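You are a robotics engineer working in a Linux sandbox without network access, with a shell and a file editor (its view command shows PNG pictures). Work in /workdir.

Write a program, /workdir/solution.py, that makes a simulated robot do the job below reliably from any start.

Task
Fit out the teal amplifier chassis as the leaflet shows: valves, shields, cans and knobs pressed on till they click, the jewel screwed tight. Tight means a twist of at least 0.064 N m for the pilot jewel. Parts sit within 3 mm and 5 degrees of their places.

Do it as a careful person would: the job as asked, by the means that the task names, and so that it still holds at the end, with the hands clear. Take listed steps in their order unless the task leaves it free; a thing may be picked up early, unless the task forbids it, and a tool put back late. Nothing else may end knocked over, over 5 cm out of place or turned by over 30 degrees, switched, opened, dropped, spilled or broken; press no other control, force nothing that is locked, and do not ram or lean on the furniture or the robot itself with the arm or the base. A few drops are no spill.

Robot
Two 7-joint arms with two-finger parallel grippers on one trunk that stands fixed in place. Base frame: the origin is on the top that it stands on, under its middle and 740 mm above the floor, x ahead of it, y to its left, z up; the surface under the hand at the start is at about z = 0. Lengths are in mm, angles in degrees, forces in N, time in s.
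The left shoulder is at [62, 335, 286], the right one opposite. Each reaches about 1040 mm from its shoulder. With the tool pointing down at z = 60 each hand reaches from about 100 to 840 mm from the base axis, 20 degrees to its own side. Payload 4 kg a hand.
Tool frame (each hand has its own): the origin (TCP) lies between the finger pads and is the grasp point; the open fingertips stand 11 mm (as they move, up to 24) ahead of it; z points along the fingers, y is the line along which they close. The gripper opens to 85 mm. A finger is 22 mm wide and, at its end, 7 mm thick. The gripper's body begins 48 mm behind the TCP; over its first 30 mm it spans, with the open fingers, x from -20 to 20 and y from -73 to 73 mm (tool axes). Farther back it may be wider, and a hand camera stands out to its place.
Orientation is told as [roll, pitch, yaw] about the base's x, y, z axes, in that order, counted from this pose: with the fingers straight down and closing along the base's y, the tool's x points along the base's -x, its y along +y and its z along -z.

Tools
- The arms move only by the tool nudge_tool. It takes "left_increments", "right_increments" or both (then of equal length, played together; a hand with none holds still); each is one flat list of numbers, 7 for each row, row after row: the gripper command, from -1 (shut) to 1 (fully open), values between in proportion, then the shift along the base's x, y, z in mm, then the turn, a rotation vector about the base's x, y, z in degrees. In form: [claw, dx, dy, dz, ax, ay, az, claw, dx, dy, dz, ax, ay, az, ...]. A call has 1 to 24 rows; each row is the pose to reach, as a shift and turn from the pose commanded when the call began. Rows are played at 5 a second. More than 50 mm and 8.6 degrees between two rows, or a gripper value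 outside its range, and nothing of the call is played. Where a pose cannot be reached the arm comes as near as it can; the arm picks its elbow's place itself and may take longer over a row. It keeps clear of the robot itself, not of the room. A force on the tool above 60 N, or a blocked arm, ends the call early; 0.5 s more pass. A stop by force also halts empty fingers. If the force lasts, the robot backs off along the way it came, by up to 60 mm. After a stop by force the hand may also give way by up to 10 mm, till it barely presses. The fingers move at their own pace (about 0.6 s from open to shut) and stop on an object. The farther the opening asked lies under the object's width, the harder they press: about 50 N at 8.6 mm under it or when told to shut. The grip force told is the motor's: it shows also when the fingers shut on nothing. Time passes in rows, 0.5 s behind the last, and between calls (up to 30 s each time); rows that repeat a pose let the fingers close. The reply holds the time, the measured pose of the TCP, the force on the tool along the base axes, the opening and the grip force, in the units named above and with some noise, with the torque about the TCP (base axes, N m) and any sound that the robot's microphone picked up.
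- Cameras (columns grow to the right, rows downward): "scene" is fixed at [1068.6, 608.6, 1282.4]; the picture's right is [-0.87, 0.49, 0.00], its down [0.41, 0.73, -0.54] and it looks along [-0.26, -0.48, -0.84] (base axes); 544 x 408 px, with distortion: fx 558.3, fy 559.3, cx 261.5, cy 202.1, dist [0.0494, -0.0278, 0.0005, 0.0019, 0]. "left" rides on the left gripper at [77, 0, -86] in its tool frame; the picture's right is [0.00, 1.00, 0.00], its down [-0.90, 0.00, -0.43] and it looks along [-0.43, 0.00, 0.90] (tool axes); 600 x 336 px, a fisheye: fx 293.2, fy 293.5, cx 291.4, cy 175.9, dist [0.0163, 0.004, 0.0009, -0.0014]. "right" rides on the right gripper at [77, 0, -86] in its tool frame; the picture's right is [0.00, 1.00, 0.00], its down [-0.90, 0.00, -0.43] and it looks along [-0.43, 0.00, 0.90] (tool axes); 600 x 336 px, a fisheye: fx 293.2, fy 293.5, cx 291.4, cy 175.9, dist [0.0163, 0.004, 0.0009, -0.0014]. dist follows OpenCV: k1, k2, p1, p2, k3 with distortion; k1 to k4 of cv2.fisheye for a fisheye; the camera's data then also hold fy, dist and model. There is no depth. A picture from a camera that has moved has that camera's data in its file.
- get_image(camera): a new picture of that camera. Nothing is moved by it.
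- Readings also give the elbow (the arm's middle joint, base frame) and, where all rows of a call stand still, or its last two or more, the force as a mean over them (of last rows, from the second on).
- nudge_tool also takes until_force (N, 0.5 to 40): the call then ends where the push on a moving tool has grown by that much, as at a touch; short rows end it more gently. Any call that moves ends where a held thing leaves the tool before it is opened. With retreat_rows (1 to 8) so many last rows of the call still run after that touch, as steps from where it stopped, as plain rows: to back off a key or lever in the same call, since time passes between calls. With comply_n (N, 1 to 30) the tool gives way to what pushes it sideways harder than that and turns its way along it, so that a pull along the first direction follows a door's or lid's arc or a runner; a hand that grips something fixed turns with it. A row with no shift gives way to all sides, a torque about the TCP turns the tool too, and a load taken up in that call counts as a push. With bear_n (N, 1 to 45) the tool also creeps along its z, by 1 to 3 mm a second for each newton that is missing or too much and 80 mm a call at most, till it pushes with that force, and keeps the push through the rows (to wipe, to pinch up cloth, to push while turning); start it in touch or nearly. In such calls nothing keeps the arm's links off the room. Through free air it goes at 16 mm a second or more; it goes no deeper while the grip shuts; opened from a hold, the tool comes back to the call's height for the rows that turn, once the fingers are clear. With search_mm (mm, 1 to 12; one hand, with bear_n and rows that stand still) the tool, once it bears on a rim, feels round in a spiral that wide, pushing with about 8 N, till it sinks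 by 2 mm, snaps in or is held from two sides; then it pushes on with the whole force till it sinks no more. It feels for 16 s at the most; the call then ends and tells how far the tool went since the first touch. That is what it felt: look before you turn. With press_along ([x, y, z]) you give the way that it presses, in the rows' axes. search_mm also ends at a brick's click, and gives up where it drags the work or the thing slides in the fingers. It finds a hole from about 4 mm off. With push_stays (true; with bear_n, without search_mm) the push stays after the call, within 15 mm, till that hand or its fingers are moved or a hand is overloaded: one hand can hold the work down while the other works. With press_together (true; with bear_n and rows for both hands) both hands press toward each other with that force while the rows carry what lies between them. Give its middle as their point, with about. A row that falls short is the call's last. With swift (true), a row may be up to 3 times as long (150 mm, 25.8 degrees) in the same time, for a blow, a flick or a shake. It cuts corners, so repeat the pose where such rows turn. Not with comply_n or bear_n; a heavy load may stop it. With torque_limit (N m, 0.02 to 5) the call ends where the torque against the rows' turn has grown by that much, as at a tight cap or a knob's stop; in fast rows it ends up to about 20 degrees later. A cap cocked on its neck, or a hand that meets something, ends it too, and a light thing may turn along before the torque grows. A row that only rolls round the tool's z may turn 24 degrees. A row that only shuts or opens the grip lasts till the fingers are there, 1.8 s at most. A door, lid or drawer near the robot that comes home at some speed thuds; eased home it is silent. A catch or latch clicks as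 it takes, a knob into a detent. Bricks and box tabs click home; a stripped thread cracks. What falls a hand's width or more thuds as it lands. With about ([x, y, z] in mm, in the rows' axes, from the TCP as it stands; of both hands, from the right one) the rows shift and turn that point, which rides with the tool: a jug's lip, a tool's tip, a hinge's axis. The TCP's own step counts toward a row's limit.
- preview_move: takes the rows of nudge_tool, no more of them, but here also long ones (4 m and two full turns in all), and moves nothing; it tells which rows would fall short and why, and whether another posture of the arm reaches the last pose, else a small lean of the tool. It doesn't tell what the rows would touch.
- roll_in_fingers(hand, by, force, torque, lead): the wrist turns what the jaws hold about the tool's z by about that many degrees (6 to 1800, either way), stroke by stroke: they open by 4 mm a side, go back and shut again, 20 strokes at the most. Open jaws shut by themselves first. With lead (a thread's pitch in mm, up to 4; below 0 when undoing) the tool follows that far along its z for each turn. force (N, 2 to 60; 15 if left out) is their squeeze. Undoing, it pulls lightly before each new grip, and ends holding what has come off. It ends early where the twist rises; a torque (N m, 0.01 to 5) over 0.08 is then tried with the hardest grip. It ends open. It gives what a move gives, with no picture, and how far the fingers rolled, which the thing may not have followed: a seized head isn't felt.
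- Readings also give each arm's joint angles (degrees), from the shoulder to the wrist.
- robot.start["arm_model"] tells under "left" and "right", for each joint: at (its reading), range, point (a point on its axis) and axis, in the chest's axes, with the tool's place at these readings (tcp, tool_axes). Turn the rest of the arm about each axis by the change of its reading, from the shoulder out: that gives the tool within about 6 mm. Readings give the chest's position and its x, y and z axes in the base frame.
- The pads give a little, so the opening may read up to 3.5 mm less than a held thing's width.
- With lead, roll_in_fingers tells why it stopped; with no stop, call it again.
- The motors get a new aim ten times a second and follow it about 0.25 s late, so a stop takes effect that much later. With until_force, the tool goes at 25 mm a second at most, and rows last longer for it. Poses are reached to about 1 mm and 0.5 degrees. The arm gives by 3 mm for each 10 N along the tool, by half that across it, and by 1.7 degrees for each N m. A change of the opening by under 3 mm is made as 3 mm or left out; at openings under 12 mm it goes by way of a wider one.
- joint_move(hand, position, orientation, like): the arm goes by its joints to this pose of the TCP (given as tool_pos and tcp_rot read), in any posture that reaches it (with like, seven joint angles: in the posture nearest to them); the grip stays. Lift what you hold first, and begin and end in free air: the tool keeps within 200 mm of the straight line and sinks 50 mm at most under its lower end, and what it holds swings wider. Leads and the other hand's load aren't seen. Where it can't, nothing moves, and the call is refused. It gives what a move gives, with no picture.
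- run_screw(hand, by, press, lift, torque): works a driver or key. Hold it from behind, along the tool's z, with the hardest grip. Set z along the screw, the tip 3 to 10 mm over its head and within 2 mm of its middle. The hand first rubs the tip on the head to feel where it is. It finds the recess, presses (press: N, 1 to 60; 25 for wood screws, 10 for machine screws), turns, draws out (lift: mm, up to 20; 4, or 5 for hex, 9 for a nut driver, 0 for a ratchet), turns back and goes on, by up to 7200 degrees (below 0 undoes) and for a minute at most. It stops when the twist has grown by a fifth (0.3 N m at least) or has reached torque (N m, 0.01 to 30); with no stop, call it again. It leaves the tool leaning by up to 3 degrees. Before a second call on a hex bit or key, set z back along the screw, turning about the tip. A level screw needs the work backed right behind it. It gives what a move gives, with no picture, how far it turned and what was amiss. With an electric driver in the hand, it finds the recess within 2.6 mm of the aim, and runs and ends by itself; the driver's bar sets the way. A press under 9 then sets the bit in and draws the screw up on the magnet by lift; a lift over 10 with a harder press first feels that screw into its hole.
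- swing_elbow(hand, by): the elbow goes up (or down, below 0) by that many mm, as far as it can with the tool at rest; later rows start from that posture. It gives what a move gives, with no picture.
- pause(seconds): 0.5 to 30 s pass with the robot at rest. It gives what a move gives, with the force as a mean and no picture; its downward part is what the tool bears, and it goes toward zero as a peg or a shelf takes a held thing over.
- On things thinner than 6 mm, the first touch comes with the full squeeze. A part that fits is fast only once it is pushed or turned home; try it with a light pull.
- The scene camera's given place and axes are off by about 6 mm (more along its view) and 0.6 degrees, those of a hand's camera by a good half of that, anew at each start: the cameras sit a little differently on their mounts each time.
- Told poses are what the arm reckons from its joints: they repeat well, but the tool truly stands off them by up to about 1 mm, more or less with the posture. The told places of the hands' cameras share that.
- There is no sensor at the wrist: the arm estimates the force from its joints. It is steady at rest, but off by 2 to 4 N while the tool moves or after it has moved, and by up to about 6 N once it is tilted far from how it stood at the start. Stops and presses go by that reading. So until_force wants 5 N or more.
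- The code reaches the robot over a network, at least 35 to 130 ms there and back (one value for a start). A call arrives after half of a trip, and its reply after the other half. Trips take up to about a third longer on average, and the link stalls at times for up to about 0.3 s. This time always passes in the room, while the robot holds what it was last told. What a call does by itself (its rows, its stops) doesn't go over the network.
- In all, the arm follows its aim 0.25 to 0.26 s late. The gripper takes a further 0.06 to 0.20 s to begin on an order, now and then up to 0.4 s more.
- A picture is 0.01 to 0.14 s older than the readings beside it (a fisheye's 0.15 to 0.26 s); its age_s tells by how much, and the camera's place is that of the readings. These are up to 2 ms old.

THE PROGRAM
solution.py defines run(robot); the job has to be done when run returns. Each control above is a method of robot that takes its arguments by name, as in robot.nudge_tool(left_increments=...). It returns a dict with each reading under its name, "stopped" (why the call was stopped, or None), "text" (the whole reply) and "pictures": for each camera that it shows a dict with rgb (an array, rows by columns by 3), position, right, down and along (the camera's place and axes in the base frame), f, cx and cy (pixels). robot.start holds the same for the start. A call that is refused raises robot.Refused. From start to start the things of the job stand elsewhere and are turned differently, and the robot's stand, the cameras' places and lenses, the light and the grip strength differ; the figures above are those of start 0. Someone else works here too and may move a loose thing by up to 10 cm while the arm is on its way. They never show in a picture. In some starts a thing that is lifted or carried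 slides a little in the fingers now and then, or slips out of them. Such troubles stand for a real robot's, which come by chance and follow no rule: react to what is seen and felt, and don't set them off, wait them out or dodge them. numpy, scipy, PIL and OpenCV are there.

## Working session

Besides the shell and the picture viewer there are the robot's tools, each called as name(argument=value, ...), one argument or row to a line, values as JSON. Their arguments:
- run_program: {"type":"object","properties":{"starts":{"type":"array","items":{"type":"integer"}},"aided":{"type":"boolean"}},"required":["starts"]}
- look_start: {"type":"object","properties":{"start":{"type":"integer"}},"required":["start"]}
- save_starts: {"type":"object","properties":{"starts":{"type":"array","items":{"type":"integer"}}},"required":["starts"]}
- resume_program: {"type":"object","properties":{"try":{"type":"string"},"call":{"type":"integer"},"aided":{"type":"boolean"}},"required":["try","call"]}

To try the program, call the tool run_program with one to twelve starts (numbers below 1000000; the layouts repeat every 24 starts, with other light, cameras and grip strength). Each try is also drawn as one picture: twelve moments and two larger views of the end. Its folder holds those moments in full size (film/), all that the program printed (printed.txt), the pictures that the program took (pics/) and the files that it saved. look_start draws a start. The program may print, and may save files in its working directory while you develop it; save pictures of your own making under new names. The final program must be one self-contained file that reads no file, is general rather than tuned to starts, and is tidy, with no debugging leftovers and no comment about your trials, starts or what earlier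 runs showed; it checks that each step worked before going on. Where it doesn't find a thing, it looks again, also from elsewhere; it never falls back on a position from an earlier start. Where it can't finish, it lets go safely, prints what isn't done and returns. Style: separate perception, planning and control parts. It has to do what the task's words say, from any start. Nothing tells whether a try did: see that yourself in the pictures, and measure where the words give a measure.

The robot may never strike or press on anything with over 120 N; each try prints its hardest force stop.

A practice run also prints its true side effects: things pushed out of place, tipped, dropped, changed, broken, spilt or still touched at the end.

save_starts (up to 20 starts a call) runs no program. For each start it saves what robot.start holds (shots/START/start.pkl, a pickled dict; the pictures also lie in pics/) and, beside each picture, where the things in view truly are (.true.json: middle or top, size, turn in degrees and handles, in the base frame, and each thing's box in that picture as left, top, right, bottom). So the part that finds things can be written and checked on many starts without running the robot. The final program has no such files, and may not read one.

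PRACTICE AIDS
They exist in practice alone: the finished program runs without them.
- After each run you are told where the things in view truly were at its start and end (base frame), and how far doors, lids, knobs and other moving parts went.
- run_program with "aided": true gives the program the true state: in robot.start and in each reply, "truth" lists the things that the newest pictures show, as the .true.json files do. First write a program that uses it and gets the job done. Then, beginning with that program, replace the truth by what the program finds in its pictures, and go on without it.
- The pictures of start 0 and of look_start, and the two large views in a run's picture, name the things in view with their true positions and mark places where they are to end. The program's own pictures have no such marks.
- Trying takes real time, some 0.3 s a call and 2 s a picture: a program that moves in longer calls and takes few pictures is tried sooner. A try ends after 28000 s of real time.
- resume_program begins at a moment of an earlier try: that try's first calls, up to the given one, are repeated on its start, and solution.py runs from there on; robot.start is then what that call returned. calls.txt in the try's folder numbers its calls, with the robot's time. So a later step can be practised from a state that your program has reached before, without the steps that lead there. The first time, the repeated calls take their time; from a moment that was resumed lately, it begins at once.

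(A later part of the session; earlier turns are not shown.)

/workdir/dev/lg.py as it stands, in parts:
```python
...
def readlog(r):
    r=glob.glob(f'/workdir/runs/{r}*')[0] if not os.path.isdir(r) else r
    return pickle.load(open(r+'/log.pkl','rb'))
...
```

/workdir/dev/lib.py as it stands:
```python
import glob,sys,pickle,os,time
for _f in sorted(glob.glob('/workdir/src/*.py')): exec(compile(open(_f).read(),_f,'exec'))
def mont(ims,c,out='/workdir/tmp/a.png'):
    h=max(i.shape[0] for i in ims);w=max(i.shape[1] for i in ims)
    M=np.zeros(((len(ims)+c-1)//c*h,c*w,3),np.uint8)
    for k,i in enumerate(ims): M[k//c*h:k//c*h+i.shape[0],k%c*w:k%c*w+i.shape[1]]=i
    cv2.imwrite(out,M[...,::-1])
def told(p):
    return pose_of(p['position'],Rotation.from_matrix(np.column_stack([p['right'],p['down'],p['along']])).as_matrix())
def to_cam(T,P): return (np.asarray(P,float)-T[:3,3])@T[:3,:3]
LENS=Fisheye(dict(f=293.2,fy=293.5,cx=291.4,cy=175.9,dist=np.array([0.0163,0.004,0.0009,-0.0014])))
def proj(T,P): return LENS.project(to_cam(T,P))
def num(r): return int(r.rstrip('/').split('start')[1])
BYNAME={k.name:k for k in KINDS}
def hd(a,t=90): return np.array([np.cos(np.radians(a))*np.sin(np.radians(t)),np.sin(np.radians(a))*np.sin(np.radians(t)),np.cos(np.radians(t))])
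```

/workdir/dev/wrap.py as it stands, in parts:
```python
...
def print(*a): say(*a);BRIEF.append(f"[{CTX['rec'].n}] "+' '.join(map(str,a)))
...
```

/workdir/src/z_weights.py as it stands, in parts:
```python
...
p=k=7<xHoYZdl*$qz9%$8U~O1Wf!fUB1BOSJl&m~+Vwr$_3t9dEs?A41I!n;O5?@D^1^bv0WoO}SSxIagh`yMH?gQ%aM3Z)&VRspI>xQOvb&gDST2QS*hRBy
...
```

View /workdir/tmp/a.png

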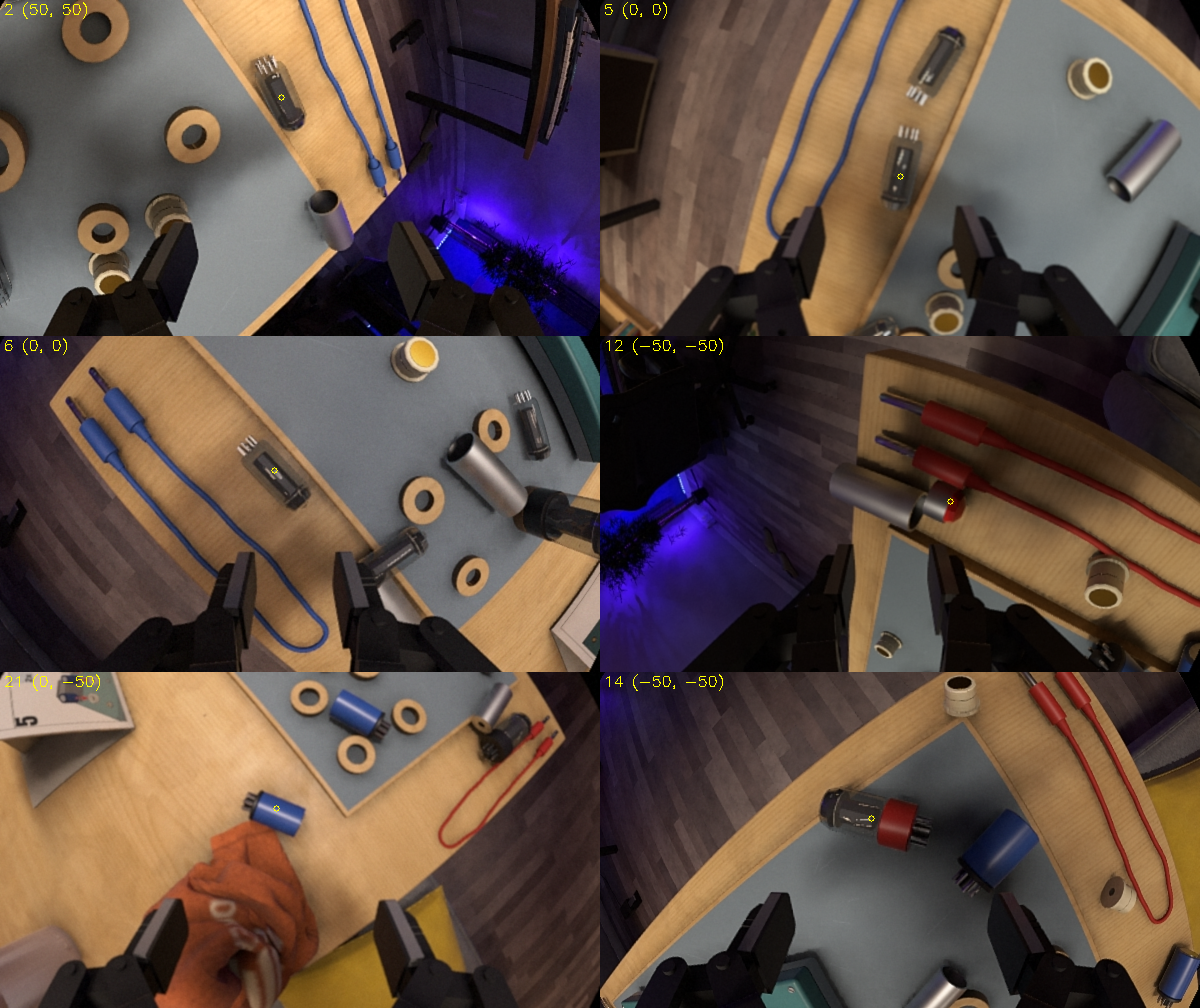

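```bash
cd /workdir/dev
python3 - <<'E'
from lg import *
D=readlog('025_start25');import collections
c=collections.Counter()
for e in D['log']:
    if 'pic' in e:
        T=e['r']['truth'];c[(len(T),any(t['name']=='pilot jewel' for t in T),T[0]['name'] if T else None)]+=1
print(sorted(c.items(),key=str))
P=[e for e in D['log'] if 'pic' in e]
for e in (P[3],P[45],P[60]):
    print(e['n'],e['stack']);
    for t in e['r']['truth'][:16]: print('  ',t)
    break
print(P[0]['pic'].keys(),[ (k,v) for k,v in P[0]['pic'].items() if k!='jpg'])
D2=readlog('025_start26');p=[e for e in D2['log'] if 'pic' in e][0];print([ (k,v) for k,v in p['pic'].items() if k in('f','fy','cx','cy','dist','age_s')])
for e in P[36:75:3]: print(e['n'],e['stack'],len(e['r']['truth']),[t['name'][:3] for t in e['r']['truth']])
E
```

```text
[((16, False, 'valve amplifier chassis'), 150)]
12 get_to_know_bench>survey>look
   {'name': 'valve amplifier chassis', 'centre': [565.0, -102.0, 62.0], 'size': [370.0, 200.0, 100.0], 'yaw': 180.0, 'tilt': 0, 'foot_top_z': [12.0, 112.0]}
   {'name': 'small valve', 'centre': [643.0, 370.0, 10.0], 'size': [20.0, 20.0, 55.0], 'yaw': 91.0, 'tilt': 89, 'foot_top_z': [-5.0, 25.0]}
   {'name': 'small valve', 'centre': [439.0, 296.0, 22.0], 'size': [20.0, 20.0, 55.0], 'yaw': -41.0, 'tilt': 90, 'foot_top_z': [10.0, 34.0]}
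   {'name': 'small valve', 'centre': [537.0, 167.0, 22.0], 'size': [20.0, 20.0, 55.0], 'yaw': -59.0, 'tilt': 90, 'foot_top_z': [10.0, 34.0]}
   {'name': 'valve shield', 'centre': [505.0, 382.0, 13.0], 'size': [27.0, 27.0, 62.0], 'yaw': -142.0, 'tilt': 90, 'foot_top_z': [-6.0, 32.0]}
   {'name': 'valve shield', 'centre': [515.0, 214.0, 25.0], 'size': [27.0, 27.0, 62.0], 'yaw': 169.0, 'tilt': 90, 'foot_top_z': [8.0, 42.0]}
   {'name': 'valve shield', 'centre': [393.0, -273.0, 13.0], 'size': [27.0, 27.0, 62.0], 'yaw': -155.0, 'tilt': 90, 'foot_top_z': [0.0, 27.0]}
   {'name': 'power valve', 'centre': [391.0, -352.0, 18.0], 'size': [38.0, 38.0, 93.0], 'yaw': 163.0, 'tilt': 91, 'foot_top_z': [-5.0, 41.0]}
   {'name': 'power valve', 'centre': [686.0, 152.0, 30.0], 'size': [38.0, 38.0, 93.0], 'yaw': -37.0, 'tilt': 91, 'foot_top_z': [7.0, 53.0]}
   {'name': 'rectifier valve', 'centre': [700.0, -343.0, 28.0], 'size': [33.0, 33.0, 79.0], 'yaw': 157.0, 'tilt': 91, 'foot_top_z': [8.0, 48.0]}
   {'name': 'capacitor can', 'centre': [761.0, -279.0, 24.0], 'size': [32.0, 32.0, 59.0], 'yaw': -29.0, 'tilt': 110, 'foot_top_z': [-4.0, 52.0]}
   {'name': 'capacitor can', 'centre': [411.0, -436.0, 19.0], 'size': [32.0, 32.0, 59.0], 'yaw': -77.0, 'tilt': 97, 'foot_top_z': [-4.0, 41.0]}
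   {'name': 'control knob', 'centre': [492.0, -238.0, 22.0], 'size': [27.0, 27.0, 20.0], 'yaw': 156.0, 'tilt': 0, 'foot_top_z': [12.0, 32.0]}
   {'name': 'control knob', 'centre': [611.0, -341.0, 22.0], 'size': [27.0, 27.0, 20.0], 'yaw': 109.0, 'tilt': 0, 'foot_top_z': [12.0, 32.0]}
   {'name': 'control knob', 'centre': [491.0, 170.0, 22.0], 'size': [27.0, 27.0, 20.0], 'yaw': 178.0, 'tilt': 0, 'foot_top_z': [12.0, 32.0]}
   {'name': 'control knob', 'centre': [544.0, 362.0, 10.0], 'size': [27.0, 27.0, 20.0], 'yaw': 80.0, 'tilt': 0, 'foot_top_z': [0.0, 20.0]}
dict_keys(['position', 'right', 'down', 'along', 'f', 'cx', 'cy', 'fy', 'dist', 'model', 'age_s', 'jpg']) [('position', array([779.3, 353.2, 477. ])), ('right', array([-0.0275, -0.9901, -0.1377])), ('down', array([-0.9896,  0.0076,  0.1433])), ('along', array([-0.1408,  0.1403, -0.9801])), ('f', 293.2), ('cx', 291.4), ('cy', 175.9), ('fy', 293.5), ('dist', array([ 0.0163,  0.004 ,  0.0009, -0.0014])), ('model', 'fisheye'), ('age_s', 0.203)]
[('f', 293.2), ('cx', 291.4), ('cy', 175.9), ('fy', 293.5), ('dist', array([ 0.0163,  0.004 ,  0.0009, -0.0014])), ('age_s', 0.207)]
93 inspect>look 16 ['val', 'sma', 'sma', 'sma', 'val', 'val', 'val', 'pow', 'pow', 'rec', 'cap', 'cap', 'con', 'con', 'con', 'con']
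102 pick 16 ['val', 'sma', 'sma', 'sma', 'val', 'val', 'val', 'pow', 'pow', 'rec', 'cap', 'cap', 'con', 'con', 'con', 'con']
129 inspect>look 16 ['val', 'sma', 'sma', 'sma', 'val', 'val', 'val', 'pow', 'pow', 'rec', 'cap', 'cap', 'con', 'con', 'con', 'con']
140 pick 16 ['val', 'sma', 'sma', 'sma', 'val', 'val', 'val', 'pow', 'pow', 'rec', 'cap', 'cap', 'con', 'con', 'con', 'con']
400 recover>free_hand>set_down>check_held 16 ['val', 'sma', 'sma', 'sma', 'val', 'val', 'val', 'pow', 'pow', 'rec', 'cap', 'cap', 'con', 'con', 'con', 'con']
413 inspect>look 16 ['val', 'sma', 'sma', 'sma', 'val', 'val', 'val', 'pow', 'pow', 'rec', 'cap', 'cap', 'con', 'con', 'con', 'con']
427 line_up>check_held 16 ['val', 'sma', 'sma', 'sma', 'val', 'val', 'val', 'pow', 'pow', 'rec', 'cap', 'cap', 'con', 'con', 'con', 'con']
462 inspect>look 16 ['val', 'sma', 'sma', 'sma', 'val', 'val', 'val', 'pow', 'pow', 'rec', 'cap', 'cap', 'con', 'con', 'con', 'con']
476 line_up>check_held 16 ['val', 'sma', 'sma', 'sma', 'val', 'val', 'val', 'pow', 'pow', 'rec', 'cap', 'cap', 'con', 'con', 'con', 'con']
512 inspect>look 16 ['val', 'sma', 'sma', 'sma', 'val', 'val', 'val', 'pow', 'pow', 'rec', 'cap', 'cap', 'con', 'con', 'con', 'con']
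526 line_up>check_held 16 ['val', 'sma', 'sma', 'sma', 'val', 'val', 'val', 'pow', 'pow', 'rec', 'cap', 'cap', 'con', 'con', 'con', 'con']
735 inspect>look 16 ['val', 'sma', 'sma', 'sma', 'val', 'val', 'val', 'pow', 'pow', 'rec', 'cap', 'cap', 'con', 'con', 'con', 'con']
749 line_up>check_held 16 ['val', 'sma', 'sma', 'sma', 'val', 'val', 'val', 'pow', 'pow', 'rec', 'cap', 'cap', 'con', 'con', 'con', 'con']
```

```bash
cd /workdir && grep -l -i "search" runs/*/printed.txt runs/*/calls.txt 2>/dev/null | head -20; grep -h -i "search" runs/*/calls.txt | cut -c1-220 | head -12; grep -h -i -E "felt|spiral|first touch|search" runs/*/printed.txt | cut -c1-420 | head -24
```

```text
runs/006_start6/printed.txt
runs/007_start6/printed.txt
runs/008_start6/printed.txt
runs/009_start0/printed.txt
runs/013_start0/printed.txt
runs/015_start0/printed.txt
  search t 37.1 [497.5, 86.4, 71.2] [1.0, 8.0, -0.1] F [-0.2, 2.0, -1.6] w 35.3 g 49.1 the left tool went since the first touch: [-54.0, -3.0, -73.4]
dict_keys(['stopped', 'text', 'time', 'left_tool_pos', 'left_tcp_rot', 'left_force', 'left_mean force', 'left_ft_torque', 'left_width', 'left_gripper_force', 'left_joint angles', 'left_elbow', 'right_tool_pos', 'right_tcp_rot', 'right_force', 'right_mean force', 'right_ft_torque', 'right_width', 'right_gripper_force', 'right_joint angles', 'right_elbow', "left joints allow a turn about the tool's z of", 'the left too
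  search t 86.2 [555.9, 95.9, 107.0] [1.2, 8.5, -0.1] F [-5.0, 5.3, 9.0] w 35.3 g 48.8 the left tool went since the first touch: [3.5, 4.3, 0.4]
  search t 112.0 [557.2, 96.7, 106.8] [1.2, 8.6, -0.7] F [-3.7, 5.4, 9.3] w 35.3 g 49.1 the left tool went since the first touch: [3.5, 6.4, 0.2]
  search t 48.7 [549.2, 89.8, 126.7] [-0.1, 0.1, 0.0] F [-0.6, 1.0, -0.3] w 36.1 g 48.6 the left tool went since the first touch: [-2.9, -1.0, -11.0] heard: snap stopped in row 5 (left hand): it sank and bears again, or is held from two sides; the comm
  search t 64.6 [559.5, 97.2, 137.6] [-0.1, -0.3, 0.0] F [0.1, 0.5, 6.0] w 36.1 g 48.7 the left tool went since the first touch: [4.2, 8.0, 0.0]
  search t 121.9 [677.0, 146.0, 88.2] [-0.2, -0.7, -0.1] F [0.4, 1.7, 0.2] w 22.8 g 48.9 the left tool went since the first touch: [-5.0, -0.3, -11.7] heard: snap stopped in row 5 (left hand): it sank and bears again, or is held from two sides; the comm
  search t 41.7 [459.2, -72.7, 89.9] [-0.1, 1.7, -119.9] F [0.6, 1.8, 7.6] w 22.8 g 49.5 the right tool went since the first touch: [-0.3, -0.5, -0.4]
[135 t277]   bear 35 {'search_mm': 4} foot [14.8, 67.2, 59.1] [1.3, 0.1, 0.6] ['the left tool went since the first touch: [2.1, 2.1, -11.3]', 'heard: snap'] stopped in row 5 (left hand): it sank and bears again, or is held from two sides; the commanded pose is now th
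[138 t319]   bear 35 {'search_mm': 4} foot [-56.2, 67.4, 55.8] [-0.1, 0.5, -0.1] ['the left tool went since the first touch: [1.1, 0.4, -8.1]', 'heard: snap'] stopped in row 5 (left hand): it sank and bears again, or is held from two sides; the commanded pose is now th
[164 t376]   bear 35 {'search_mm': 4} foot [12.7, 68.4, 56.7] [0.6, -0.7, 0.4] ['the right tool went since the first touch: [0.6, -0.3, -11.2]', 'heard: snap'] stopped in row 5 (right hand): it sank and bears again, or is held from two sides; the commanded pose is now t
[189 t451]   bear 35 {'search_mm': 4} foot [80.8, 65.9, 62.8] [-1.0, -1.6, 11.5] ['the left tool went since the first touch: [-1.6, 0.6, -1.7]'] 
[219 t521]   bear 35 {'search_mm': 4} foot [-8.9, -5.0, 56.9] [-2.0, 0.1, 1.4] ['the left tool went since the first touch: [-13.3, -13.3, -12.4]'] stopped in row 5 (left hand): it sank and bears again, or is held from two sides; the commanded pose is now th
[337 t770]   bear 35 {'search_mm': 4} foot [63.2, 3.5, 58.6] [-0.9, -2.9, 1.5] ['the right tool went since the first touch: [0.2, -1.3, -6.7]', 'heard: snap'] stopped in row 5 (right hand): it sank and bears again, or is held from two sides; the commanded pose is now t
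[384 t876]   bear 35 {'search_mm': 4} foot [121.3, -4.1, 62.4] [2.3, -1.7, 10.2] ['the right tool went since the first touch: [-2.8, -7.4, -2.6]'] 
```

```bash
cd /workdir && grep -h -E "search" runs/007*/printed.txt runs/008*/printed.txt runs/009*/printed.txt | cut -c1-700 | sed -n '1,8p'; grep -n -B3 -A14 "search t" runs/009*/printed.txt | cut -c1-200 | head -40; ls runs/016_start0 runs/02[0-4]*/; grep -h -E "shield|dab|peck" runs/01[6-9]*/printed.txt | cut -c1-200 | head -20
```

```text
  search t 48.7 [549.2, 89.8, 126.7] [-0.1, 0.1, 0.0] F [-0.6, 1.0, -0.3] w 36.1 g 48.6 the left tool went since the first touch: [-2.9, -1.0, -11.0] heard: snap stopped in row 5 (left hand): it sank and bears again, or is held from two sides; the comm
  search t 64.6 [559.5, 97.2, 137.6] [-0.1, -0.3, 0.0] F [0.1, 0.5, 6.0] w 36.1 g 48.7 the left tool went since the first touch: [4.2, 8.0, 0.0]
  search t 121.9 [677.0, 146.0, 88.2] [-0.2, -0.7, -0.1] F [0.4, 1.7, 0.2] w 22.8 g 48.9 the left tool went since the first touch: [-5.0, -0.3, -11.7] heard: snap stopped in row 5 (left hand): it sank and bears again, or is held from two sides; the comm
  search t 41.7 [459.2, -72.7, 89.9] [-0.1, 1.7, -119.9] F [0.6, 1.8, 7.6] w 22.8 g 49.5 the right tool went since the first touch: [-0.3, -0.5, -0.4]
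2-grip t 15.2 [616.6, -260.7, 39.1] [0.1, 0.0, -120.2] F [-1.1, -1.8, 1.9] w 22.8 g 49.9
3-above t 22.4 [459.6, -72.9, 99.9] [0.1, 0.0, -120.2] F [0.6, -0.4, 1.5] w 22.8 g 49.4
4-  touch t 24.1 [459.7, -72.1, 95.0] [0.0, -0.1, -120.2] F [-0.4, -0.3, 2.5] w 22.8 g 49.5 stopped in row 5 (right hand): the force on the tool changed by as much as was asked; the 
5:  search t 41.7 [459.2, -72.7, 89.9] [-0.1, 1.7, -119.9] F [0.6, 1.8, 7.6] w 22.8 g 49.5 the right tool went since the first touch: [-0.3, -0.5, -0.4]
6-roll t 50.8 [457.2, -76.2, 85.5] [-0.1, -1.1, 60.0] F [0.5, -1.7, 0.5] w 34.4 g 0.1 fingers rolled: 180.0 strokes: 2
7-[0.13, 0.09, 0.05] [51.9, 38.9, 30.4, 101.1, -26.9, 46.3, -128.4] None
8-[]
9-roll t 68.7 [458.9, -72.8, 84.8] [-0.4, -1.4, 59.7] F [0.6, 0.1, 0.4] w 34.0 g 0.1 fingers rolled: 180.0 strokes: 2
10-[-0.25, 0.14, 0.12] [54.0, 39.7, 33.2, 101.0, -29.3, 46.7, -127.0] None
11-[]
12-roll t 86.6 [458.9, -72.5, 84.4] [-0.7, -1.2, 59.6] F [0.6, -1.4, 0.1] w 33.2 g 0.1 fingers rolled: 180.0 strokes: 2
13-[-0.07, -0.24, 0.12] [54.7, 40.0, 34.1, 101.0, -29.7, 46.8, -127.0] None
14-[]
15-roll t 104.8 [459.0, -72.1, 84.2] [-0.9, -1.5, 59.9] F [0.5, -0.1, 1.9] w 32.4 g 0.1 fingers rolled: 180.0 strokes: 2
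16-[-0.12, 0.13, -0.02] [55.0, 39.9, 34.3, 101.3, -30.1, 46.3, -126.4] None
17-[]
18-roll t 132.6 [458.7, -72.3, 84.1] [-1.2, -0.2, 105.4] F [-0.7, -0.4, 2.4] w 32.4 g 0.1 fingers rolled: 180.0 strokes: 4
19-[-0.03, -0.33, -0.07] [47.4, 37.9, 22.2, 100.5, -19.3, 44.1, -90.3] None
runs/016_start0:
calls.txt
film
film.png
log.pkl
pics
printed.txt
solution.py

runs/020_start0/:
calls.txt
film
film.png
printed.txt
solution.py

runs/021_start0/:
calls.txt
film
film.png
printed.txt
solution.py

runs/022_start0/:
calls.txt
film
film.png
printed.txt
solution.py

runs/023_start0/:
calls.txt
film
film.png
printed.txt
solution.py

runs/024_start0/:
calls.txt
film
film.png
printed.txt
solution.py
[358 t765] PICK left valve shield [618.0, 274.0, 25.0] err [0.0, 0.0, 0.0] tilt 90/90 sure 1.0 lean 30 grip 60 merit 9.7 -> SEAT
valve shield: the part did not click
[396 t843] PICK right valve shield [631.0, -133.0, 43.0] err [-0.7, -0.5, -0.0] tilt 0/0 sure 2.2 lean 15 grip 15 merit 13.8 -> SEAT
[423 t899] PICK right valve shield [450.0, -269.0, 25.0] err [-0.5, -0.9, 0.5] tilt 90/90 sure 1.8 lean 30 grip 60 merit 6.5 -> SEAT
[450 t965] PICK left valve shield [624.0, 328.0, 25.0] err [0.0, 0.0, 0.0] tilt 90/90 sure 1.0 lean 30 grip 60 merit 6.3 -> ('UP', [664.0, 216.0, 43.0])
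[471 t1006] PICK left valve shield [666.0, 215.0, 43.0] err [0.6, -0.0, 0.0] tilt 0/0 sure 3.1 lean 15 grip 15 merit 12.7 -> SEAT
```

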